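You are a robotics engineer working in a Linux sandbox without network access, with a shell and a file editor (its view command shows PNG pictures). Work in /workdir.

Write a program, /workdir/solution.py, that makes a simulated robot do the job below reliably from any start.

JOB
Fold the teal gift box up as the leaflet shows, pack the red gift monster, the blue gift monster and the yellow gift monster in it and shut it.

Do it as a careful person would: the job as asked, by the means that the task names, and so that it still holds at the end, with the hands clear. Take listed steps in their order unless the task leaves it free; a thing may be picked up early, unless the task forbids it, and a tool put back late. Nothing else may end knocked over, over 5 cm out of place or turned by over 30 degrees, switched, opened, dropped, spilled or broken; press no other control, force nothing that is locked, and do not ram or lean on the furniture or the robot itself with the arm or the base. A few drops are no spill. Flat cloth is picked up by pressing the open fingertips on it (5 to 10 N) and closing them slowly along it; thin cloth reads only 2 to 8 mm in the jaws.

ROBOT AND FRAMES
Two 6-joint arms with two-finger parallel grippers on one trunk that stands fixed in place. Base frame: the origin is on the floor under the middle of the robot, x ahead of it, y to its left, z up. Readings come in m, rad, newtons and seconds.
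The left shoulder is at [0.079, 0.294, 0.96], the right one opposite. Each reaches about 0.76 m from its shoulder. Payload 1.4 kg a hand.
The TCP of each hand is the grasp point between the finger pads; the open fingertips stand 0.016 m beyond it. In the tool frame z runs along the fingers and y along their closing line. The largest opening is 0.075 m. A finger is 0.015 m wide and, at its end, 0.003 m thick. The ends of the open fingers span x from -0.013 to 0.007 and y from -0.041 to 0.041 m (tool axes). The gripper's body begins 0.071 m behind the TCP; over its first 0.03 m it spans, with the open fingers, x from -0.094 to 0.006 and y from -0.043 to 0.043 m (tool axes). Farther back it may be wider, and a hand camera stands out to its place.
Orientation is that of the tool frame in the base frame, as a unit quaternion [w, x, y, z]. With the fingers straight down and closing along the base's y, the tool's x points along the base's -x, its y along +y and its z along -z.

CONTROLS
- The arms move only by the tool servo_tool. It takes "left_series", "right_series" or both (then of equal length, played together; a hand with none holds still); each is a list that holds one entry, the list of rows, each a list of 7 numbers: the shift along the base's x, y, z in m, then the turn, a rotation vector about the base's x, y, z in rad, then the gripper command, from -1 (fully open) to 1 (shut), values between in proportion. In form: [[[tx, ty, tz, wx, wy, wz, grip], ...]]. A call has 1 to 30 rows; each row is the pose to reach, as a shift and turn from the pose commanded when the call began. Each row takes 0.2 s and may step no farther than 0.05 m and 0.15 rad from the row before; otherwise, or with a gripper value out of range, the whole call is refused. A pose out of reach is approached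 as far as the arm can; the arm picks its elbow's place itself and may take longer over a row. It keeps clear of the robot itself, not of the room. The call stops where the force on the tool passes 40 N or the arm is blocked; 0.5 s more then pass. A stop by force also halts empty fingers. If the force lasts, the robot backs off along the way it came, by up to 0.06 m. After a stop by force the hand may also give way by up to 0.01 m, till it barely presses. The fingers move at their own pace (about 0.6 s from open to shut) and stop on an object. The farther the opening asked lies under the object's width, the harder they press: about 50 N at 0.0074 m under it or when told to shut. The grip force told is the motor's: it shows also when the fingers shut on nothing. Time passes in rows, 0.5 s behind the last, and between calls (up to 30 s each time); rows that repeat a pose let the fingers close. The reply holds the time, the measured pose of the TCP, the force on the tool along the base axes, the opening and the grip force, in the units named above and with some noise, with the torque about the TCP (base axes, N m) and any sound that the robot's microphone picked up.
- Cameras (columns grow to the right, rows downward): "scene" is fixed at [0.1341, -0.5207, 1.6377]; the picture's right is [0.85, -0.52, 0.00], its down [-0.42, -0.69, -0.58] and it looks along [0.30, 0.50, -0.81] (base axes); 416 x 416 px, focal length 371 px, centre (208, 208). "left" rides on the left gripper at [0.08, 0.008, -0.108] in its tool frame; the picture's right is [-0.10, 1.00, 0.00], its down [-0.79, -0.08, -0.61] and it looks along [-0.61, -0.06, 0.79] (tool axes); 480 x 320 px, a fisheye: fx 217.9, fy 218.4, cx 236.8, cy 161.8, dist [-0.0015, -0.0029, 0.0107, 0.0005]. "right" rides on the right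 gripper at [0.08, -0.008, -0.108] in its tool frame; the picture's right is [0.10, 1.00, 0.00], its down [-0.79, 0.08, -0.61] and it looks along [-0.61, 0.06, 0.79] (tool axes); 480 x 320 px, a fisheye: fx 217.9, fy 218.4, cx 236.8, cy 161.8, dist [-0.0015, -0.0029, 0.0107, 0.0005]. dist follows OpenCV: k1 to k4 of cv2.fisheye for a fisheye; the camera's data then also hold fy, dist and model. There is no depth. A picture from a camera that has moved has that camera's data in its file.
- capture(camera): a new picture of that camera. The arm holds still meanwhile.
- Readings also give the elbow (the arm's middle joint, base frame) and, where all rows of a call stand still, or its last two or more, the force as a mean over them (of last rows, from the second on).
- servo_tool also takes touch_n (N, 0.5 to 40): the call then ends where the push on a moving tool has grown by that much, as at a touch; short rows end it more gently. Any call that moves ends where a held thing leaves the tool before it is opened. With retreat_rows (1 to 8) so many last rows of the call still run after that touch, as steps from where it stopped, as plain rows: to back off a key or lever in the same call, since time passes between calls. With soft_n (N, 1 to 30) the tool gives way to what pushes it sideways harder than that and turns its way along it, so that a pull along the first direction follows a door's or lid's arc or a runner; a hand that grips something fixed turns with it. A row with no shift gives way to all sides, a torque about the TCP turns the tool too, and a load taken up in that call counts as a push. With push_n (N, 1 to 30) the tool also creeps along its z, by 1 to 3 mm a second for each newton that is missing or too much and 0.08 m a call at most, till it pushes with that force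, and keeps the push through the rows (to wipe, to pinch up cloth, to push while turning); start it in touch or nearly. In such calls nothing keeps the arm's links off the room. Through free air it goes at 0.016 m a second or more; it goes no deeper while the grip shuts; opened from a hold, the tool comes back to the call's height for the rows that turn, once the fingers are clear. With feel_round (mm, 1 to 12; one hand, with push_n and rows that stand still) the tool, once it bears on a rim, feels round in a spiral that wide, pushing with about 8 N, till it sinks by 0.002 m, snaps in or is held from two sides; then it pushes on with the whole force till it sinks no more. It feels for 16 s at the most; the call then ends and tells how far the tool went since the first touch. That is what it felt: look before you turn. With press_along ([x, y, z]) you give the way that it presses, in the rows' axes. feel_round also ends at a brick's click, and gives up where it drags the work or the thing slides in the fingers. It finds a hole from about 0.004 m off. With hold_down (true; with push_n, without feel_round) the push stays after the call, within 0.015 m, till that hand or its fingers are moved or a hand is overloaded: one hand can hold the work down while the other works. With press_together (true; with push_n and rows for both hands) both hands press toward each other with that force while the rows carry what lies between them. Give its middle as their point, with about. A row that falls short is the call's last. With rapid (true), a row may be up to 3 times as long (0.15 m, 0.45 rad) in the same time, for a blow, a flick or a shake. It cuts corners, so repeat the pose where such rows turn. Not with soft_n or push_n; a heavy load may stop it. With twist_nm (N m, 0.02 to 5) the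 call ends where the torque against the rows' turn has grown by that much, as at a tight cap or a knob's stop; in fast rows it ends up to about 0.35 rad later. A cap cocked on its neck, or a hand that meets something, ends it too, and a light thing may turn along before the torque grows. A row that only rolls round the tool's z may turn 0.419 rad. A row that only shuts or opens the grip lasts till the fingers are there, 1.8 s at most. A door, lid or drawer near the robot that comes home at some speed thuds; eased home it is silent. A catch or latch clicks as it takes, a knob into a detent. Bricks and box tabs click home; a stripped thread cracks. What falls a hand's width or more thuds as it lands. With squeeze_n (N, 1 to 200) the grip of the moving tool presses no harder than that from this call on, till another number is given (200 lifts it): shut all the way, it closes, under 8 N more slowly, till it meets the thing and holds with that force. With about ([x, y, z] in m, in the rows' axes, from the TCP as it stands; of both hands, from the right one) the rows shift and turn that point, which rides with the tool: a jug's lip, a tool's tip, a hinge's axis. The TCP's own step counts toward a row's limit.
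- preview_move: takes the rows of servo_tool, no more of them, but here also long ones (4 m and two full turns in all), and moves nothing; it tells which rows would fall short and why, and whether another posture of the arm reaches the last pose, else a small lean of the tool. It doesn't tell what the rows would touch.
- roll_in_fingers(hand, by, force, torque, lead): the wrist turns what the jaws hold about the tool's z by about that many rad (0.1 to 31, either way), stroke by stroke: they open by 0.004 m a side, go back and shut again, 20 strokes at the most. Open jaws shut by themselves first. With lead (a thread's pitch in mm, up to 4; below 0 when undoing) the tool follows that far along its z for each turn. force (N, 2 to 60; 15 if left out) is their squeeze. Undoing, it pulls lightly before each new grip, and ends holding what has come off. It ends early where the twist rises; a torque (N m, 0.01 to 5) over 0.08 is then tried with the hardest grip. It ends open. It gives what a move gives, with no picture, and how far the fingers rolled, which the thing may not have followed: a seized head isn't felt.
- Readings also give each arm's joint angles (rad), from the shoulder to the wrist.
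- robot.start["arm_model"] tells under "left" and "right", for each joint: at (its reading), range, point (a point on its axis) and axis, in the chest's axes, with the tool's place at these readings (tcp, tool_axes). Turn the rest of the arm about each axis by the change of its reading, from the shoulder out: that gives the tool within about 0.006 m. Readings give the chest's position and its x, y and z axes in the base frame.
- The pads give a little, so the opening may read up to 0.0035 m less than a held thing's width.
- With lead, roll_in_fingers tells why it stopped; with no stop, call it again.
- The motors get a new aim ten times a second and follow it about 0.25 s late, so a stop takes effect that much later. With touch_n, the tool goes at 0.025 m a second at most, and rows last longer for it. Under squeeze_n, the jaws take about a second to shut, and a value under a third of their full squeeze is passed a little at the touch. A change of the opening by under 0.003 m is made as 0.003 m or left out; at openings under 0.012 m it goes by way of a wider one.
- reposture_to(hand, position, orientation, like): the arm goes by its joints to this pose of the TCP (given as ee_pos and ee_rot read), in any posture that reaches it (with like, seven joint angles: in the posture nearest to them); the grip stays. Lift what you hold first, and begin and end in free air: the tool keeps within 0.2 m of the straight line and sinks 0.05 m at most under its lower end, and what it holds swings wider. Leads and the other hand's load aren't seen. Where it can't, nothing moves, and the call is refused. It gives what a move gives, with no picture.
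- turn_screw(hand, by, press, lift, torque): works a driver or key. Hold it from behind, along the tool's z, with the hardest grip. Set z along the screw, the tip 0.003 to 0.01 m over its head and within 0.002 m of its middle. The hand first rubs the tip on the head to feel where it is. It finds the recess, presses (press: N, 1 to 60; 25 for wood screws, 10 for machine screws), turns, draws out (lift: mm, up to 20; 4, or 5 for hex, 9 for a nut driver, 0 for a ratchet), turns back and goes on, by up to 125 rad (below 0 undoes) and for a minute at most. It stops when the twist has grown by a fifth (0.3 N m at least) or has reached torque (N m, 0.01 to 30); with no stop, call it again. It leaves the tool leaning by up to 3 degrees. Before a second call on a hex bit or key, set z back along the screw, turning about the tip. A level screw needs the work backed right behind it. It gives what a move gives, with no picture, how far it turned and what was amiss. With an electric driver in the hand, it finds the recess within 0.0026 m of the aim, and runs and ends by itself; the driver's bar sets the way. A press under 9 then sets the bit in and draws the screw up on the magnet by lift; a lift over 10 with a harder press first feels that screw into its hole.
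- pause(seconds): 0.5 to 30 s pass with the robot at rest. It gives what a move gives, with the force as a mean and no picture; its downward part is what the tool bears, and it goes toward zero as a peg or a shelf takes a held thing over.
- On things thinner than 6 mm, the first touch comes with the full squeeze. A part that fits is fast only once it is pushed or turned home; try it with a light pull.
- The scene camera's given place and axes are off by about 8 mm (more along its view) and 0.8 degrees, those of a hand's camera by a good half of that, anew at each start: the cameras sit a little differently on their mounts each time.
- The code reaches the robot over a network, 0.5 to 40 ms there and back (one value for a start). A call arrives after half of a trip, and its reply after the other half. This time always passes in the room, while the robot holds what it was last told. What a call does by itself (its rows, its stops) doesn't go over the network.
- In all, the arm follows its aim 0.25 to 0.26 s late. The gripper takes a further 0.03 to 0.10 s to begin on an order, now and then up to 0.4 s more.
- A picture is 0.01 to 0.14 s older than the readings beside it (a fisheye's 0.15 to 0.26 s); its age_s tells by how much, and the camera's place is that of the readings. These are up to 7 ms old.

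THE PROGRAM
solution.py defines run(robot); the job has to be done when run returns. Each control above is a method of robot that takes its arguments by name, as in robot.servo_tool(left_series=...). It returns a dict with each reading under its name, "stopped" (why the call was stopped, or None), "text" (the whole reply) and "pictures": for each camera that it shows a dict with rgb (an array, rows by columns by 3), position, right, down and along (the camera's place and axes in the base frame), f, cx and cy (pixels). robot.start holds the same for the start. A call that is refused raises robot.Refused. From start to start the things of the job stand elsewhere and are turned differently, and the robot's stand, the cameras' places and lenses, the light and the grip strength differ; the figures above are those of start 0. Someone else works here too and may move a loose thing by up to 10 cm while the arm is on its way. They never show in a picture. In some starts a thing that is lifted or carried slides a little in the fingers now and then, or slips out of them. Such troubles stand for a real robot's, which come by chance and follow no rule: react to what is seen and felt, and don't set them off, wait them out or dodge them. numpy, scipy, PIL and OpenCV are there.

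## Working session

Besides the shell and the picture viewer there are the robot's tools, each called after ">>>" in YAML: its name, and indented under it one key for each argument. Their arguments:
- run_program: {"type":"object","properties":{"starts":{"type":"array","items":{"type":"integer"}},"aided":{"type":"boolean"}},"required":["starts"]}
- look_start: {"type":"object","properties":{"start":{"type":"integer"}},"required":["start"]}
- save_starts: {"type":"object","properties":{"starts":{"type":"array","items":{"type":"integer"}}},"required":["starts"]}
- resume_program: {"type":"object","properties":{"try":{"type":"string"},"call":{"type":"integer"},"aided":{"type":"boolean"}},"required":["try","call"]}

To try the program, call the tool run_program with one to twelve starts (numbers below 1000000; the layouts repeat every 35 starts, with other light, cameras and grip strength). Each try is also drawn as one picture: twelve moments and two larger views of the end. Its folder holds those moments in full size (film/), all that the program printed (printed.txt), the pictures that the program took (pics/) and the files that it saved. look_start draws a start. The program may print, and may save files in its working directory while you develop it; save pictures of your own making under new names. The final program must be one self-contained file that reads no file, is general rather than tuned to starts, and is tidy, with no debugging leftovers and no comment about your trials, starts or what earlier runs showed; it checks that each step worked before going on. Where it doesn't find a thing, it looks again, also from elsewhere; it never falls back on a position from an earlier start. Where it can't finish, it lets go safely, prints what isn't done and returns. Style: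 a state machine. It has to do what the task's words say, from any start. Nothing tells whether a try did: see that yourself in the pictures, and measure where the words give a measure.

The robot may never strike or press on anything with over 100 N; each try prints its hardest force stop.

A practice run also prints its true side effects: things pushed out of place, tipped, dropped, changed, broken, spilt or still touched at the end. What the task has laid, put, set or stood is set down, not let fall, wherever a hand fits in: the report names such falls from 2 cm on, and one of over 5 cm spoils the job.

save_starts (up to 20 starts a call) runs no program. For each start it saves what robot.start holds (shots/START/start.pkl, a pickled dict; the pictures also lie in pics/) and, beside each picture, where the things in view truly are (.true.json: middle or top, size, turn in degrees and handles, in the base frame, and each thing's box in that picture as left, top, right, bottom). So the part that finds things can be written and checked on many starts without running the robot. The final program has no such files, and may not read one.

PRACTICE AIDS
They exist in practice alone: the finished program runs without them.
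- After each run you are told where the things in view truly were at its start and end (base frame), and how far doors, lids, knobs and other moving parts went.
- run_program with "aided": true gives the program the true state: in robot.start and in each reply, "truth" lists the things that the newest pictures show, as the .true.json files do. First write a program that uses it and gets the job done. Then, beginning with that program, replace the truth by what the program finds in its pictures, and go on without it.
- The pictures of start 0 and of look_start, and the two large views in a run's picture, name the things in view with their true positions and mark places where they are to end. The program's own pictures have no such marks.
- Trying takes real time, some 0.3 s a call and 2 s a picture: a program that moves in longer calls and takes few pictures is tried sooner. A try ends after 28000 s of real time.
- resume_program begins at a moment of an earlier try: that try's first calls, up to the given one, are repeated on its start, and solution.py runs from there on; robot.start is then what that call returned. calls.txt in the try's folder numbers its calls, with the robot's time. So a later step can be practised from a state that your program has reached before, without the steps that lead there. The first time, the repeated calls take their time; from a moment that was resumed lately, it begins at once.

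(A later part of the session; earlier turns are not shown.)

```bash
cd /workdir && ls && wc -l src/*.py && cat src/a_geom.py && cat src/b_arm.py
```

```text
build.sh
dev.py
dry.py
lg.py
o.sh
old
pics
runs
sheet.py
shots
solution.py
src
start0
tmp
view.py
   74 src/a_geom.py
  229 src/b_arm.py
   62 src/c_box.py
  339 src/e_job.py
   83 src/z_dev.py
  787 total
import cv2
import numpy as np
from scipy.ndimage import map_coordinates
from scipy.optimize import least_squares
from scipy.spatial.transform import Rotation

# Lengths are in millimetres, angles in degrees and forces in newtons unless said otherwise.
TABLE = 740.0
EYE = np.eye(3)


class Halt(Exception):
    """A step cannot be carried on."""


def sin(a):
    return np.sin(np.radians(a))


def cos(a):
    return np.cos(np.radians(a))


def wrap(a):
    return (a + 180) % 360 - 180


def norm(v):
    return np.linalg.norm(v, axis=-1)


def expr(w):
    """Rotation matrix of a rotation vector in radians."""
    return cv2.Rodrigues(np.asarray(w, float))[0]


def logr(R):
    return Rotation.from_matrix(R).as_rotvec()


def rot(x=0.0, y=0.0, z=0.0):
    return expr(np.radians([x, y, z]))


def aim(tilt=0.0, pitch=0.0, roll=0.0, yaw=0.0):
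    """Tool orientation in the box's axes. At zero the fingers point down and close along x, with the
    camera to the front; tilt swings them toward +x, pitch toward +y, roll turns the camera toward +x."""
    return rot(z=yaw) @ rot(y=-tilt) @ rot(x=pitch) @ rot(z=90 + roll) @ np.diag([-1.0, 1.0, -1.0])


class Frame:
    """A rigid frame."""

    def __init__(self, R=EYE, p=(0, 0, 0)):
        self.R, self.p = np.array(R, float), np.array(p, float)

    def __call__(self, points):
        return self.p + np.asarray(points, float) @ self.R.T

    def local(self, points):
        return (np.asarray(points, float) - self.p) @ self.R

    def sub(self, R=EYE, at=(0, 0, 0)):
        return Frame(self.R @ R, self(at))

    def turned(self, R, about):
        return self.sub(R, about - R @ about)


WORLD = Frame()


def on_table(x, y, yaw):
    return Frame(rot(z=yaw), (x, y, TABLE))


# ---------------------------------------------------------------- arms

JOINTS = [0, 1, 3, 4, 5, 6]
STIFFNESS = np.array([80, 80, 80, 10, 10, 10]) * 1e3    # N mm per radian
OPEN = 75.0
MAX_LEAD = 125.0    # a command much farther from the tool than this counts as blocked


def meets_trunk(tool, margin=0):
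    x, _, z = tool([(80, 0, -115), (0, 0, 0), (-20, 35, -90), (-20, -35, -90), (-44, 0, -170)]).T
    return np.any((x < 196 + margin) & (z < 878 + margin))


class Chain:
    """Kinematics of one arm; joint angles are in radians."""

    def __init__(self, model, chest):
        self.points = (np.array(model["point"])[JOINTS] + chest) * 1000
        axes = np.array(model["axis"])[JOINTS]
        self.axes = axes / norm(axes)[:, None]
        self.zero = np.array(model["at"])[JOINTS]
        self.low, self.high = np.array(model["range"])[JOINTS].T
        self.tool = Frame(expr(logr(np.array(model["tool_axes"]).T)), (np.array(model["tcp"]) + chest) * 1000)

    def links(self, q):
        """The tool's frame, and each joint's place and axis."""
        R, t, points, axes = EYE, np.zeros(3), np.empty((6, 3)), np.empty((6, 3))
        for i in range(6):
            points[i], axes[i] = R @ self.points[i] + t, R @ self.axes[i]
            R = R @ expr(self.axes[i] * (q[i] - self.zero[i]))
            t = points[i] - R @ self.points[i]
        return Frame(R @ self.tool.R, R @ self.tool.p + t), points, axes

    def pose(self, q):
        return self.links(q)[0]

    def jacobian(self, q, point=(0, 0, 0)):
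        tool, points, axes = self.links(q)
        return np.cross(axes, tool(point) - points).T

    def solve(self, goal, q, point=(0, 0, 0), margin=0.04):
        """Joint angles that bring this point of the tool to its goal, the tool leaning where it must.
        With them come the distance and the angle (degrees) that are left."""
        low, high, target = self.low + margin, self.high - margin, goal(point)
        for i in range(80):
            tool, points, axes = self.links(q)
            weight = 200 if i < 20 else 25
            e = np.r_[target - tool(point), weight * logr(goal.R @ tool.R.T)]
            J = np.vstack([np.cross(axes, tool(point) - points).T, weight * axes.T])
            pull = J.T @ e
            J = J * ~((q <= low) & (pull < 0) | (q >= high) & (pull > 0))
            dq = np.linalg.solve(J.T @ J + (1 + 0.05 * e @ e + 30 * norm(e[:3])) * np.eye(6), J.T @ e)
            if e @ e < 1e-4 or i > 20 and np.abs(dq).max() < 1e-4:
                break
            q = np.clip(q + dq * min(1, 0.4 / np.abs(dq).max()), low, high)
        return q, norm(e[:3]), np.degrees(norm(e[3:]) / weight)


class Way:
    """A way-point: a point of the hand goes to `at` in `frame`, with the tool turned as R and pushing with `push`.
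    `finger` picks that point: the middle of the tips (0), the tip on the tool's +y (1) or -y (-1) side."""

    def __init__(self, frame, at, R, gap=None, finger=0, push=(0, 0, 0), point=(0, 0, 16), step=40, turn=8, rows=1, stay=0, slack=10):
        self.at, self.R, self.push = frame(at), frame.R @ R, frame.R @ np.array(push, float)
        self.gap, self.finger, self.point = gap, finger, np.array(point, float)
        self.step, self.turn, self.rows, self.stay, self.slack = step, np.radians(turn), rows, stay, slack

    def offset(self, gap):
        return self.point + (0, self.finger * gap / 2, 0)

    def tool(self):
        return Frame(self.R, self.at - self.R @ self.offset(self.gap or 0))


class Arm:
    """One arm: its calibration, and commands that allow for its soft, rubbing joints."""

    def __init__(self, name, start):
        self.name, self.side = name, -1 if name == "left" else 1
        self.chain = Chain(start["arm_model"][name], start["chest position"])
        self.offset, self.reach = np.zeros(6), np.zeros(3)
        self.q = self.chain.zero
        self.read(start)
        self.gap = self.opening
        self.anchor()

    def read(self, reply):
        w, x, y, z = reply[self.name + "_ee_rot"]
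        self.told = Frame(Rotation.from_quat([x, y, z, w]).as_matrix(), np.array(reply[self.name + "_ee_pos"]) * 1000)
        self.before, self.q = self.q, np.array(reply[self.name + "_joint angles"])[JOINTS]
        self.opening = reply[self.name + "_opening"] * 1000

    def anchor(self):
        """Take the measured pose as the commanded one, as the robot does after a stop."""
        self.sent, self.sent_q, self.goal = self.told, self.q.copy(), self.q.copy()
        self.sense, self.trim, self.load = np.zeros(6), np.zeros(6), np.zeros(6)
        self.push = np.zeros(3)

    def pose(self, q=None):
        """Where the tool truly is at these joint readings."""
        return self.chain.pose((self.q if q is None else q) + self.offset).sub(at=self.reach)

    def solve(self, frame, q, point=(0, 0, 16)):
        q, miss, lean = self.chain.solve(frame.sub(at=-self.reach), q + self.offset, point + self.reach)
        return q - self.offset, miss, lean

    def friction(self, q):
        """How far each joint trails its command, in radians."""
        tool, points, _ = self.chain.links(q)
        centres = np.array([points[2], points[3], points[4], points[5] + 50 * tool.R[:, 2]])
        weight = (norm((centres - points[0])[:, :2]) - 20) @ [7.4, 7.4, 8.8, 6.9]
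        return np.array([0.004, 3e-6 * weight, 0.019, 0.019, 0.015, 0.014])

    def plan(self, ways):
        """Rows of (joint angles, push, push's joint lead, gap) through the way-points."""
        q, push, gap, rows = self.goal, self.push, self.gap, []
        tool = self.pose(q)
        for way in ways:
            start, turn = tool(way.offset(gap)), logr(way.R @ tool.R.T)
            last_gap = gap if way.gap is None else way.gap
            n = int(max(way.rows, np.ceil(norm(way.at - start) / way.step), np.ceil(norm(turn) / way.turn)))
            for k in np.arange(1, n + 1) / n:
                R, g, f = expr(turn * k) @ tool.R, gap + (last_gap - gap) * k, push + (way.push - push) * k
                target = Frame(R, start + (way.at - start) * k - R @ way.offset(g))
                q, miss, lean = self.solve(target, q, way.offset(g))
                if miss > 2 or lean > (way.slack if k == 1 else 30):
                    raise Halt(f"the {self.name} hand cannot reach {target.p.round()}")
                load = self.chain.jacobian(q, way.offset(g) + self.reach).T @ f / STIFFNESS
                load *= min(1, MAX_LEAD / max(norm(self.chain.jacobian(q) @ load), 1))
                if meets_trunk(self.chain.pose(q + load)):
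                    raise Halt(f"the {self.name} hand would meet the trunk at {target.p.round()}")
                rows.append((q, f, load, g))
            rows += rows[-1:] * way.stay
            tool, push, gap = self.pose(q), way.push, last_gap
        return rows

    def command(self, q, push, load, gap):
        change = q - self.goal
        self.sense = np.clip(self.sense + change / 0.003, -1, 1)
        self.trim *= np.exp(-np.abs(change) / 0.15)
        self.goal, self.push, self.load, self.gap = q, push, load, gap
        return self.lead(q)

    def lead(self, q):
        return np.clip(q + self.sense * self.friction(q) + self.trim + self.load, self.chain.low + 0.01, self.chain.high - 0.01)

    def force(self, lag):
        """The push of the fingertips that this lag of the joints amounts to."""
        weights = 1 / self.friction(self.q).clip(0.008)
        J = (self.chain.jacobian(self.q, (0, 0, 16)) / STIFFNESS * weights).T
        return np.linalg.lstsq(J, lag * weights, rcond=None)[0]

    def observe(self, limit):
        """Take what the joints trail by, beyond their friction, into the next commands."""
        lag, rub, moved = self.sent_q - self.q - self.load, self.friction(self.q), self.q - self.before
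        self.trim = np.where(np.abs(moved) > 0.002, lag - np.sign(moved) * rub, np.clip(self.trim, lag - rub, lag + rub))
        self.trim *= min(1, limit / max(norm(self.force(self.trim)), 0.01))

    def follow(self, q, push, load, gap):
        self.goal, self.push, self.load, self.gap = q, push, load, gap
        self.sense = np.clip((q - self.q) / 0.003, -1, 1)
        return self.lead(q)

    def error(self):
        return self.pose(self.goal).p - self.pose().p


class Rig:
    """Both arms, moved together."""

    def __init__(self, robot):
        self.robot, self.reply = robot, robot.start
        self.arms = self.left, self.right = Arm("left", robot.start), Arm("right", robot.start)

    def plans(self, paths):
        """The arms' rows, of one length."""
        plans = {arm: arm.plan(ways if isinstance(ways, list) else [ways]) or [(arm.goal, arm.push, arm.load, arm.gap)]
                 for arm, ways in paths.items()}
        return [{arm: plan[min(i, len(plan) - 1)] for arm, plan in plans.items()} for i in range(max(map(len, plans.values())))]

    def move(self, paths, hold=0):
        """Go through the way-points at one go."""
        steps = self.plans(paths)
        self.play([{arm: (arm.command(*row), row[3]) for arm, row in step.items()} for step in steps + steps[-1:] * hold])

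    def track(self, paths, limit=5):
        """Go row by row, and make up for whatever holds the hands back, up to `limit` newtons."""
        for step in self.plans(paths):
            for arm in step:
                arm.observe(limit)
            self.play([{arm: (arm.follow(*row), row[3]) for arm, row in step.items()}])

    def settle(self, *arms, within=1.5, tries=2, limit=2):
        for _ in range(tries):
            off = {arm: [] for arm in arms if norm(arm.error()) > within}
            if off:
                self.track(off, limit)

    def play(self, steps):
        rows = {arm: [(arm.sent, None)] for arm in steps[0]}
        for step in steps:
            for n in range(1, 40):
                parts = {arm: [arm.chain.pose(arm.sent_q + (q - arm.sent_q) * (j + 1) / n) for j in range(n)]
                         for arm, (q, _) in step.items()}
                if all(norm(a.p - b.p) < 48 and norm(logr(a.R @ b.R.T)) < 0.146
                       for arm in step for a, b in zip([rows[arm][-1][0]] + parts[arm], parts[arm])):
                    break
            for arm, (q, gap) in step.items():
                rows[arm] += [(pose, gap) for pose in parts[arm]]
                arm.sent_q = q
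        for i in range(1, max(map(len, rows.values())), 30):
            self.send({arm: r[i:i + 30] for arm, r in rows.items()})

    def send(self, rows):
        series = {arm.name + "_series": [[[*((pose.p - arm.sent.p) / 1000).tolist(), *logr(pose.R @ arm.sent.R.T).tolist(),
                                           float(np.clip(1 - 2 * gap / OPEN, -1, 1))] for pose, gap in part]]
                  for arm, part in rows.items()}
        self.reply = self.robot.servo_tool(**series)
        for arm in self.arms:
            arm.read(self.reply)
        for arm, part in rows.items():
            arm.sent = part[-1][0]
        trouble = self.reply["stopped"] or next((key for key in self.reply if " hand " in key), None)
        if trouble:
            for arm in rows:
                arm.anchor()
            raise Halt(f"the move was cut short ({trouble})")
```

```bash
cd /workdir && cat src/c_box.py && cat src/e_job.py && cat src/z_dev.py
```

```text
# ---------------------------------------------------------------- the box

# Box axes: origin under the base's middle, +x to the right, +y toward the lid.
# Each panel is given on the flat blank: parent, a point of its crease, the way from the crease outward, outline.
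CARD = 3.0
MID = CARD / 2


def both_halves(half):
    return half + [(-x, y) for x, y in reversed(half)]


def blank_panels():
    panels = {
        "base": (None, None, None, both_halves([(89, -74), (89, 74)])),
        "front wall": ("base", (0, -74), (0, -1), both_halves([(90, -123.5), (90, -74)])),
        "wall top": ("front wall", (0, -123.5), (0, -1), both_halves([(86, -130), (86, -123.5)])),
        "inner wall": ("wall top", (0, -130), (0, -1),
                       both_halves([(33, -176), (33, -179), (66, -179), (66, -176), (83, -176), (85.5, -130)])),
        "back wall": ("base", (0, 74), (0, 1), both_halves([(88.5, 74), (88.5, 123)])),
        "lid": ("back wall", (0, 123), (0, 1), both_halves([(84.5, 123), (84.5, 261)])),
        "lid flap": ("lid", (0, 261), (0, 1), both_halves([(79, 261), (68, 301)]))}
    right = {
        "side": ("base", (89, 0), (1, 0), [(89, -71), (138, -71), (138, 71), (89, 71)]),
        "front ear": ("side", (114, -71), (0, -1), [(92, -71), (92, -129), (126, -129), (136, -109), (136.5, -71)]),
        "back ear": ("side", (114, 71), (0, 1), [(92.5, 71), (136.5, 71), (136, 107), (126, 127), (92.5, 127)]),
        "lid wing": ("lid", (84.5, 190), (1, 0),
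                     [(84.5, 129), (93, 132), (104, 142), (115, 156), (125.5, 175), (125.5, 238), (84.5, 254)])}
    for s, hand in (-1, "left "), (1, "right "):
        for name, (parent, pivot, out, outline) in right.items():
            panels[hand + name] = (hand + parent if parent == "side" else parent, (s * pivot[0], pivot[1]),
                                   (s * out[0], out[1]), [(s * x, y) for x, y in outline[::s]])
    return panels


PANELS = blank_panels()
CREASES = [name for name in PANELS if name != "base"]


class Box:
    """The box's place on the table and the angle of each crease."""

    def __init__(self, x, y, yaw, angles=None):
        self.place = np.array([x, y, yaw], float)
        self.angles = {name: 0.0 for name in CREASES} | (angles or {})

    @property
    def frame(self):
        return on_table(*self.place)

    def bent(self, angles):
        return Box(*self.place, self.angles | angles)

    def panel(self, name, angle=None):
        """The frame that takes points of the flat blank to where this panel has them."""
        if name == "base":
            return self.frame
        parent, pivot, out, _ = PANELS[name]
        angle = self.angles[name] if angle is None else angle
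        return self.panel(parent).turned(rot(out[1] * angle, -out[0] * angle), np.array([*pivot, MID]))


# ---------------------------------------------------------------- the job
STOP = ()
NEXT = 'raise_wings'
K_SIDE = 12.0    # N mm per degree


def rest(most):
    return max(0.0, 0.6 * (most - 10))


def side_name(s):
    return "left side" if s < 0 else "right side"


class Job(Rig):
    FIRST = "drag"

    def step(self, state):
        return getattr(self, state)()

    def look(self):
        return self.robot.box()

    def rep(self, tag, *arms, **k):
        rep(self, tag, *arms, **k)

    def drag(self):
        L, R = self.arms
        L.offset = np.array([-11.4, 10.9, -1.6, 4.2, 2.1, -11.]) * 1e-3
        R.offset = np.array([-21.9, 13.9, -5.9, 12.2, -31.7, 14.2]) * 1e-3
        L.reach = R.reach = np.array([0, 0, -4.0])
        self.move({R: Way(WORLD, (330, -250, 900), aim(-20, 0, yaw=-90)), L: Way(WORLD, (330, 200, 900), aim(yaw=-90))}, hold=3)
        self.robot.capture(camera="left")
        goal = np.array([410, 170, -85.0])
        for _ in range(2):
            box = self.look()
            B, p = box.frame, np.array([-40, 0, 3.0])
            if norm((goal - box.place) * (1, 1, 4)) < 15:
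                break
            way = (goal - box.place)[:2] / norm((goal - box.place)[:2])
            self.move({L: [Way(B, p + (0, 0, 25), aim(), OPEN), Way(B, p, aim(), step=6), Way(B, p, aim(), push=(0, 0, -10), rows=2)]})
            self.rep("down", L)
            ways = []
            for k in np.linspace(0.1, 1, 10):
                F = on_table(*(box.place + (goal - box.place) * k))
                ways.append(Way(F, p, aim(), push=F.R.T @ np.r_[5 * way, -10], step=20))
            self.move({L: ways})
            self.rep("dragged", L)
            self.move({L: [Way(F, p, aim(), rows=2), Way(F, p + (0, 0, 40), aim())]})
            self.rep("up", L)
        return "scoop"

    def scoop(self):
        L, R = self.arms
        B, holder = self.look().frame, aim(-30, 12)
        self.move({L: Way(B, (-152, 0, 25), aim(5), OPEN, 1), R: Way(B, (120, 0, 25), holder, 0)})
        self.move({R: [Way(B, (120, 0, 3), holder, step=6), Way(B, (120, 0, 3), holder, push=(0, 0, -18), rows=3)],
                   L: [Way(B, (-150, 0, 0), aim(5), None, 1, (0, 0, -1), step=6), Way(B, (-150, 0, 0), aim(5), None, 1, (0, 0, -1), rows=2),
                       Way(B, (-138, 0, 0), aim(5), None, 1, (7, 0, -2), rows=4)]})
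        self.rep("push", L, R)
        c = B.local(L.pose()((0, OPEN / 2, 16))) + (0, 0, 16)
        self.move({L: [Way(B, c, aim(5), None, 1, (7, 0, 0), rows=7), Way(B, c, aim(5, 35), None, 1, (7, 0, 0), turn=4),
                       Way(B, c, aim(32, 35), None, 1, (4.3, 0, 0), turn=5), Way(B, c, aim(49, 35), None, 1, (3, 0, 0), turn=5),
                       Way(B, c + (10, 0, -3), aim(57, 29), None, 1, (1, 0, 0), turn=5), Way(B, c + (22, 0, -5), aim(64, 15), None, 1, turn=5)]})
        self.rep("in", L)
        self.move({L: Way(L.pose(L.goal), (0, 0, 16), EYE, 0, rows=4)}, hold=2)
        self.rep("grip", L)
        self.move({R: [Way(B, (120, 0, 10), holder, rows=3), Way(B, (190, 0, 100), aim(-45, 15), 45)]})
        self.B = B
        return "raise_sides"

    def on_side(self, B, s, angle, r=17, pitch=15, **k):
        return Way(B, (s * (89 + r * cos(angle)), 0, MID + r * sin(angle)), aim(-s * (90 - angle), pitch), **k)

    def raise_sides(self):
        L, R = self.arms
        B = self.B
        self.move({L: [Way(B, (-106, 0, 50), aim(64, 15), step=15), Way(B, (-106, 0, 105), aim(80, 15), step=15)],
                   R: Way(B, (160, 0, 58), aim(-64, 25), 50, -1)})
        self.move({R: Way(B, (108, 0, 33), aim(-64, 25), 50, -1, step=15)})
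        self.rep("under", L, R, F=B)
        up = B.sub(at=(0, 0, 45))
        self.move({L: self.on_side(up, -1, 18, step=10), R: self.on_side(up, 1, 26, 22, 25, finger=-1, step=5)})
        self.rep("level", L, R, F=B)
        self.move({L: self.on_side(up, -1, 26, rows=4), R: self.on_side(up, 1, 26, 22, 25, gap=0, finger=-1, rows=4)}, hold=2)
        self.rep("grip", L, R, F=B)
        self.move({a: [self.on_side(B.sub(at=(0, 0, 45 * min(1, 1.6 * (1 - k)))), a.side, 26 + 70 * k, 20 + 3 * a.side, 20 + 5 * a.side)
                       for k in np.linspace(0.1, 1, 10)] for a in self.arms})
        self.rep("both", L, R, F=B)
        self.move({a: [self.on_side(B, a.side, x, 20 + 3 * a.side, 20 + 5 * a.side) for x in np.linspace(89, 55, 5)]
                   + [self.on_side(B, a.side, 52, 20 + 3 * a.side, 20 + 5 * a.side, gap=30, rows=2), self.on_side(B, a.side, 52, 75, 20)] for a in self.arms})
        self.rep("free", L, R, F=B)
        return "left_side"

    def hold(self, arm, B, at, R, force=12):
        at = np.array([*at, CARD])
        return [Way(B, at + (0, 0, 65), R, 0, stay=1), Way(B, at + (0, 0, 22), R, step=25), Way(B, at, R, step=6), Way(B, at, R, push=(0, 0, -force), rows=3)]

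    def let_go(self, arm):
        f = arm.pose(arm.goal)
        return [Way(WORLD, f((0, 0, 16)), f.R, rows=2), Way(WORLD, f((0, 0, 16)) + (0, 0, 75), f.R)]

    def press_side(self, arm, other, top):
        box = self.look()
        B, s, name, r = box.frame, arm.side, side_name(arm.side), 37
        start = box.angles[name]

        def at(angle, r=r, off=0, force=0, **k):
            push = force * np.array([-s * sin(angle), 0, cos(angle)]) - (0, 0, force / 4)
            return Way(B, B.local(box.panel(name, angle)((s * (89 + r), 0, -off))), aim(-s * 48, 15), 30, -s, push, **k)
        self.move({other: self.hold(other, B, (-s * 25, 0), aim(s * 35, 15)), arm: [at(start, 70, 10), at(start, r, 8)]})
        self.rep("ready", arm, other)
        self.move({arm: [at(a, force=min(5 + (a - 60) / 40, 0.15 * (a - start))) for a in np.linspace(start, 135, 10)]})
        self.rep("135", arm)
        force = 7
        for _ in range(5):
            self.move({arm: at(top, force=force, rows=2)})
            x, _, z = B.local(arm.pose()((0, -s * arm.opening / 2, 16)))
            angle = np.degrees(np.arctan2(z - MID - 2.5, s * x - 89)) % 360
            self.rep(f"top {angle:.0f}", arm)
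            if angle > top - 2:
                break
            force += min(4, 0.8 + 0.2 * (top - angle))
        self.move({arm: [at(a, force=max(0, a - 90) / 12) for a in np.linspace(145, 82, 7)] + [at(78, 80, 10)], other: []})
        self.move({other: self.let_go(other)})
        self.rep("off", arm)

    def left_side(self):
        self.press_side(self.left, self.right, 160)
        return "right_side"

    def right_side(self):
        self.press_side(self.right, self.left, 160)
        return "left_ears"

    def fold_ear(self, arm, s, end, tilt, pitch):
        """end: -1 front ear, 1 back ear."""
        box = self.look()
        B, side = box.frame, side_name(s)
        ear, start = side[:-4] + ("front ear" if end < 0 else "back ear"), box.angles[side]
        flank = -26 if end < 0 else 7

        def at(angle, lean, gap, off=0, high=0, force=0, near=0, **k):
            F = box.bent({side: lean}).panel(ear, angle)
            t = np.interp(angle, (25, 65, 140, 175), (38, 35, 35, 38) if end < 0 else (40, 35, 35, 38))
            gap = min(gap, t * sin(max(90, angle)) + np.interp(angle, (115, 150, 175), (26, 7, 0)))
            p = F((s * (89 + 46), end * (71 + t), -8 * max(0, cos(angle))))
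            push = force * 44 / t * F.R[:, 2] @ B.R * (angle < 100, 1, 0)
            ways = [Way(B, B.local(p) + (s * off, -end * near, high), aim(-s * tilt, a), gap, s, push, (flank, 0, -4), **k)
                    for a in np.arange(np.interp(angle, (0, 60), pitch), -20, -2)]
            return next(way for way in ways if not meets_trunk(way.tool(), 3))
        out = 14 - 58 * sin(box.angles[ear])
        self.move({arm: [at(0, start, 30, out, 45, near=18, stay=2), at(0, start, 30, out, near=18, step=20, stay=1)]})
        self.rep("beside", arm)
        lean = 75 if end < 0 else 83
        self.move({arm: [at(0, start, 30, 20, force=0.4, near=11, step=12), at(0, 89, 30, force=0.9, near=5, step=12), at(15, 89, 30, force=1.3),
                         at(30, 87, 35, force=1.4), at(45, 85, 42, force=1.4), at(60, lean + 4, 56, force=1.4)]})
        self.rep("begun", arm)
        self.move({arm: [at(a, lean, 70, force=1 + a / 140) for a in (75, 90, 105, 120, 135)]})
        self.rep("swept", arm)
        shut = at(175, 88 - tilt, 2, rows=2)
        self.move({arm: [at(150, lean, 26, force=2.2), at(163, 88 - tilt, 15, force=2.4), shut]}, hold=2)
        self.rep("pinched", arm)

        def outside(x, gap, high=0, **k):
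            return Way(B, (s * x, B.local(shut.at)[1], 48 + high), B.R.T @ shut.R, gap, -s, point=(flank, 0, -4), **k)
        self.move({arm: [outside(93, 20), outside(91, OPEN, rows=4, stay=1), outside(100, OPEN, 10), outside(105, OPEN, 50)]})
        self.rep("off", arm)

    def left_ears(self):
        L, R = self.arms
        B = self.look().frame
        self.move({R: self.hold(R, B, (25, 0), aim(-35, 15)), L: Way(B, (-150, -90, 85), aim(15, 5))})
        self.fold_ear(L, -1, -1, 10, (0, 8))
        self.fold_ear(L, -1, 1, 15, (8, 8))
        self.move({R: self.let_go(R)})
        return "right_ears"

    def right_ears(self):
        L, R = self.arms
        B = self.look().frame
        self.move({R: Way(B, (140, -80, 100), aim(-22, 5)), L: self.hold(L, B, (-25, 0), aim(35, 15))})
        self.fold_ear(R, 1, -1, 12, (0, 8))
        self.fold_ear(R, 1, 1, 22, (33, 33))
        self.move({L: self.let_go(L), R: Way(B, (170, -60, 120), aim(-30, 25))})
        return "tip_forward"

    def rock(self, end, angle, grip):
        """Tip the box over its front (end -1) or back (1) crease, so that this wall stays up a little."""
        L = self.left
        B = self.look().frame

        def at(a, back=0, **k):
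            F = B.turned(rot(x=-end * a), np.array([0, 74 * end, 0]))
            way = Way(F, grip((0, 0, 16)) + (0, 0, back), grip.R, **k)
            way.push = np.array([0, 0, -min(3.0, a / 5)])
            return way
        self.move({L: [at(0, 65, gap=36, stay=1), at(0, step=15), at(0, gap=0, stay=2)]})
        self.rep("grip", L)
        self.move({L: [at(a, turn=5) for a in np.linspace(0, angle, 11)[1:]]})
        self.rep("tipped", L, F=B)
        self.move({L: [at(a) for a in np.linspace(angle, 0, 8)[1:]] + [at(0, gap=36, stay=2), at(0, 70)]})
        self.rep("back", L, F=B)

    def tip_forward(self):
        self.rock(-1, 54, Way(WORLD, (-55, 71, 22), aim(0, 0, -90)).tool())
        return "front_wall"

    def raise_wings(self):
        L, R = self.arms
        B, goal = self.look().frame, on_table(340, 130, -90)

        def tipped(angle):
            return goal.turned(rot(x=angle), np.array([0, -74, 0]))

        def side(F, high=0, **k):
            return Way(F, (-89.5, 15, 26 + high), aim(0, 0), **k)

        def wing(arm, tip, angle, r=22, **k):
            s = arm.side
            return Way(tipped(tip), (s * (84.5 + r * cos(angle)), 200, MID + r * sin(angle)), aim(-s * (90 - angle), 17 + 5 * s), **k)
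        self.move({L: [side(B, 65, gap=36, stay=1), side(B, step=15), side(B, gap=0, stay=2)], R: Way(goal, (190, 170, 130), aim(-50, 25), 60)})
        self.rep("side", L)
        self.move({L: [side(B, 10, step=5), side(tipped(11), 8, step=15), side(tipped(11), stay=1)], R: wing(R, 11, 32, 90)})
        self.rep("moved", L, F=goal)
        self.move({R: [wing(R, 11, 32, step=15, stay=1), wing(R, 11, 32, gap=0, rows=5, stay=2)]})
        self.rep("right", R, F=goal)
        self.move({L: [side(tipped(11), gap=36, stay=2), side(tipped(11), 60), wing(L, 11, 32, 90, gap=60, stay=1), wing(L, 11, 32, step=15, stay=1)]})
        self.rep("around", L, F=goal)
        self.move({L: wing(L, 11, 32, gap=0, rows=5, stay=2)})
        self.rep("left", L, F=goal)
        self.move({a: [wing(a, 11 * (1 - k), 32 + 56 * k) for k in np.linspace(0.125, 1, 8)] for a in self.arms})
        self.rep("up", *self.arms, F=goal)
        self.move({a: [wing(a, 0, 75), wing(a, 0, 72, gap=60, rows=3, stay=1), wing(a, 0, 72, 80)] for a in self.arms})
        self.rep("off", *self.arms)
        return "left_wing"

    def press_wing(self, arm, other):
        box = self.look()
        s, name, r = arm.side, side_name(arm.side)[:-4] + "lid wing", 33
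        B, start = box.frame, box.angles[name]

        def at(angle, r=r, off=0, force=0, **k):
            push = force * np.array([-s * sin(angle), 0, cos(angle)]) - (0, 0, force / 4)
            return Way(B, B.local(box.panel(name, angle)((s * (84.5 + r), 205, -off))),
                       aim(-s * np.interp(angle, (60, 120), (48, 38)), 15 + 5 * s), 30, -s, push, **k)
        self.move({other: self.hold(other, B, (-s * 25, 195), aim(s * 30, 18 - 8 * s), 10), arm: [at(start, 70, 10), at(start, r, 8)]})
        self.rep("ready", arm, other)
        self.move({arm: [at(a, force=min(4.5 + (a - 60) / 50, 0.14 * (a - start))) for a in np.linspace(start, 135, 10)]})
        self.rep("135", arm)
        self.move({arm: [at(150, force=6.5), at(165, force=7.5), at(174, force=11, rows=3)]}, hold=1)
        self.rep("top", arm)
        self.move({arm: [at(a, force=max(0, a - 100) / 14) for a in np.linspace(165, 90, 7)] + [at(80, 90, 10)]})
        self.move({other: self.let_go(other)})
        self.rep("off", arm)

    def left_wing(self):
        self.press_wing(self.left, self.right)
        return "right_wing"

    def right_wing(self):
        self.press_wing(self.right, self.left)
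        return None

    def front_wall(self):
        L, R = self.arms
        box = self.look()
        B, start = box.frame, box.angles["front wall"]

        def inner(wall, top, fold):
            return box.bent({"front wall": wall, "wall top": top, "inner wall": fold}).panel("inner wall")

        def lift(wall, force, gap=OPEN, off=(0, 0, 0), **k):
            curl = 2 * force
            return Way(B, B.local(inner(wall, curl, curl)((-10, -176, 0))) + (0, 0, -np.interp(wall, (20, 30), (14, 20))) + off, aim(15, 0, -90), gap, -1, (0, force, 0), **({'step': 12} | k))

        def bend(wall, top, pitch, force, gap=0, r=26, **k):
            return Way(B, B.local(inner(wall, top, 90 - pitch - wall - top)((-10, -130 - r, MID))), aim(15, pitch, -90), gap,
                       push=(0, -force * sin(wall), -force * cos(wall)), **k)

        def over(wall, top, fold, gap, push=(0, 0), off=(0, 0, 0), **k):
            F, total = inner(wall, top, fold), wall + top + fold
            edge = B.local(F((-10, -176, 0))) + (0, -5, -11)
            face = B.local(F((-10, -166, 0))) + (0, np.interp(total, (150, 210), (-2.5, 0)), 0)
            p = edge + (face - edge) * np.clip((total - 85) / 30, 0, 1)
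            return Way(B, p + off, aim(15, 0, -90), gap, 1, (0, *push), **({'step': 10} | k))
        self.move({R: self.hold(R, B, (25, 35), aim(-38, 15, 40)), L: [Way(B, (-90, -60, 110), aim(15, 0, -45)), lift(start, 0, off=(0, -7, 80), stay=1), lift(start, 0, off=(0, -7, 0), step=15)]})
        self.rep("ready", L, R)
        self.move({L: [lift(start, 0.5, off=(0, 2, 0), stay=1), lift(30, 1), lift(40, 1.1), lift(50, 1.3), lift(60, 1.5), lift(72, 1.7, 60), lift(85, 2, 45), lift(90, 3, 45, stay=1)]})
        self.rep("first", L, R)
        self.move({L: [lift(70, 1.2, 40), lift(55, 0.5, 40), lift(42, 0, 40, (0, -10, 0)), lift(42, 0, 40, (0, -10, 40), stay=1),
                       over(40, 0, 0, 0, off=(0, -10, 30), stay=1), over(40, 0, 0, 0, off=(0, -10, -3), step=15)]})
        self.rep("second", L, R)
        self.move({L: [over(41, 0, 0, 0, (0.6, 0), (0, 2, -3), stay=1), over(50, 2, 1, 0, (0.9, 0), (0, 1, -2)), over(60, 3, 2, 0, (1.2, 0)), over(76, 4, 4, 15, (1.7, 0)),
                       over(90, 8, 7, 40, (3.2, -1))]})
        self.rep("upright", L, R)
        self.move({L: [over(91, 18, 13, 55, (5, -3)), over(91, 36, 12, 70, (4, -3.6)), over(91, 55, 11, 75, (2.8, -4))]})
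        self.rep("up", L, R)
        self.move({L: [over(90, 75, 10, 75, (1.5, -4.5)), over(89, 88, 14, 75, (0.5, -6.3))]})
        self.rep("level", L, R)
        self.move({L: [over(85, 90, 32, 75, (-0.8, -7.2)), over(78, 90, 52, 65, (-1.5, -6.3))]})
        self.rep("over", L, R)
        self.move({L: [over(82, 90, 62, 40, (-1, -5), rows=2), over(88, 90, 75, 22, (0, -3), rows=2)]})
        self.rep("down", L, R)
        self.B = B
        return "latch"

    def latch(self):
        L, R = self.arms
        B = self.B

        def at(gap, down=0, y=0, z=14, pitch=0, **k):
            return Way(B, (-10, -70.5 + y, z), aim(15, pitch, -90), gap, push=(0, 0, -down), **k)
        for gap, down in (12, 3), (4, 6), (7.5, 10), (11, 10), (15, 5):
            self.move({L: at(gap, down, rows=2)}, hold=2)
            self.rep(f"pinched {gap} {down}", L)
            print(self.reply["text"][-200:] if "click" in self.reply["text"] else "")
        self.move({L: [at(40, stay=2), at(40, z=80)]})
        self.rep("off", L, R)
        self.move({R: self.let_go(R)})
        return None

    def seat(self):
        L, R = self.arms
        B = self.look().frame

        def at(z, down=0, **k):
            return Way(B, (-20, -69.5, z), aim(15, 5), 0, push=(0, 0, -down), **k)
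        self.move({L: [at(100, stay=2), at(65, stay=1)], R: Way(B, (170, -60, 120), aim(-30, 25))})
        self.rep("over", L)
        for down in 5, 10, 16, 24, 30:
            self.move({L: at(54, down, step=6, rows=2)}, hold=1)
            self.rep(f"press {down}", L)
        self.move({L: [at(54, rows=3), at(100)]})
        self.rep("off", L)
        self.robot.capture(camera="left")
        return None


# ---------------------------------------------------------------- development harness
import glob, os, pickle, sys, traceback
np.set_printoptions(precision=3, suppress=True, linewidth=220)
AB = {n: ''.join(w[0] for w in n.split()).upper() if ' ' in n else n.upper() for n in CREASES}


class Tap:
    """Counts and logs calls, and keeps the truth."""
    def __init__(s, robot):
        s.robot = robot; s.Refused = robot.Refused; s.start = robot.start; s.n = 0; s.truth = {}; s.log = []; s.job = None; s.tag = ''
        s.last = robot.start; s.note(robot.start)
    def note(s, r):
        for t in r.get('truth') or []:
            n = t['name'].replace('teal gift box', '').strip()
            if n == 'gift monster': n += str(sum(k.startswith(n) and v['n'] == s.n for k, v in s.truth.items()))
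            s.truth[n] = dict(t, n=s.n)
    def __getattr__(s, name):
        if name.startswith('__'): raise AttributeError(name)
        def call(**k):
            r = getattr(s.robot, name)(**k); s.n += 1; s.note(r)
            if 'left_ee_pos' in r: s.last = r
            odd = {x: r[x] for x in r if not x.startswith(('left_', 'right_', 'chest', 'left joints', 'right joints')) and x not in ('stopped', 'text', 'time', 'pictures', 'truth')}
            odd |= {'text': x for x in r['text'].split('\n') if 'click' in x or 'thud' in x}
            if r['stopped'] or odd: print('   ODD', s.n, r['stopped'], odd)
            arms = {a.name: dict(goal=a.goal.copy(), sent=a.sent_q.copy(), offset=a.offset.copy(), reach=a.reach.copy(), push=a.push.copy(), sense=a.sense.copy()) for a in s.job.arms} if s.job else {}
            s.log.append(dict(n=s.n, call=name, tag=s.tag, r={x: v for x, v in s.last.items() if x not in ('pictures', 'truth', 'arm_model')}, pics=r.get('pictures'), truth=dict(s.truth), arms=arms))
            return r
        return call
    def box(s):
        t = s.truth['']
        return Box(t['centre'][0] * 1000, t['centre'][1] * 1000, t['yaw'], {n: s.truth[n]['now'] for n in CREASES if n in s.truth})
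    def state(s):
        if '' not in s.truth: return ''
        b = s.truth['']
        return f"box {np.round(np.array(b['centre'])*1000).astype(int)} {b['yaw']:.0f} t{b['tilt']}{'' if b['n']==s.n else '?'} " + ' '.join(f"{AB[n]}={s.truth[n]['now']:.0f}{'' if s.truth[n]['n']==s.n else '?'}" for n in CREASES if n in s.truth and abs(s.truth[n]['now']) > 1.6)


def rep(job, tag, *arms, F=None):
    t = job.robot; F = F or t.box().frame; out = []
    for a in arms:
        f = a.force(a.sent_q - a.q - a.sense * a.friction(a.q))
        r = lambda v: ' '.join(f'{x:.0f}' for x in v)
        out.append(f"{a.name[0].upper()} tip({r(F.local(a.pose()((0,0,16))))}) err({r(-a.error() @ F.R)}) F({r(f @ F.R)}) g{a.opening:.1f}")
    print(f'{t.n:3d} {tag}:', ' '.join(out), '|', t.state())


def run(robot):
    sys.stdout = open('out.txt', 'w', buffering=1)
    tap = Tap(robot); st = int(os.getcwd().split('start')[-1].split('_')[0])
    if robot.start.get('time', 0) > 0:
        best = None
        for f in sorted(glob.glob(f'/workdir/runs/*start{st}*/ck_*.pkl')):
            d = abs(float(f.split('_')[-1][:-4]) - robot.start['time'])
            if best is None or d <= best[0] + 1e-6: best = d, f
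        print('resume', best)
        job, state, tap.n, truth = load_obj(best[1]); tap.truth = truth | tap.truth; job.robot = tap
        state = NEXT or state
        for a in job.arms: a.before = getattr(a, 'before', a.q)
        print('drift', [np.abs(a.q - np.array(robot.start[a.name + '_joint angles'])[JOINTS]).max() for a in job.arms] if 'left_joint angles' in robot.start else None)
    else:
        job, state = Job(tap), Job.FIRST
    tap.job = job; job.st = st
    try:
        while state and state not in STOP:
            tap.tag = state; print(f'== {state} after call {tap.n} t={tap.last.get("time")}')
            state = job.step(state)
            job.robot = None; save_obj((job, state, tap.n, tap.truth), f'ck_{tap.n}_{tap.last["time"]:.2f}.pkl'); job.robot = tap
        print(f'== END {state} after call {tap.n} t={tap.last.get("time")}', tap.state())
    except Exception:
        print(traceback.format_exc()[-200:] if isinstance(sys.exc_info()[1], Halt) else traceback.format_exc()[-700:]); print(tap.n, tap.state())
    finally:
        pickle.dump(tap.log, open('log.pkl', 'wb'))


class _P(pickle.Pickler):
    def persistent_id(s, o): return o.__name__ if isinstance(o, type) and globals().get(o.__name__) is o and o.__name__ != 'Rotation' else None
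class _U(pickle.Unpickler):
    def persistent_load(s, n): return globals()[n]
def save_obj(o, f):
    with open(f, 'wb') as h: _P(h).dump(o)
def load_obj(f): return _U(open(f, 'rb')).load()
```

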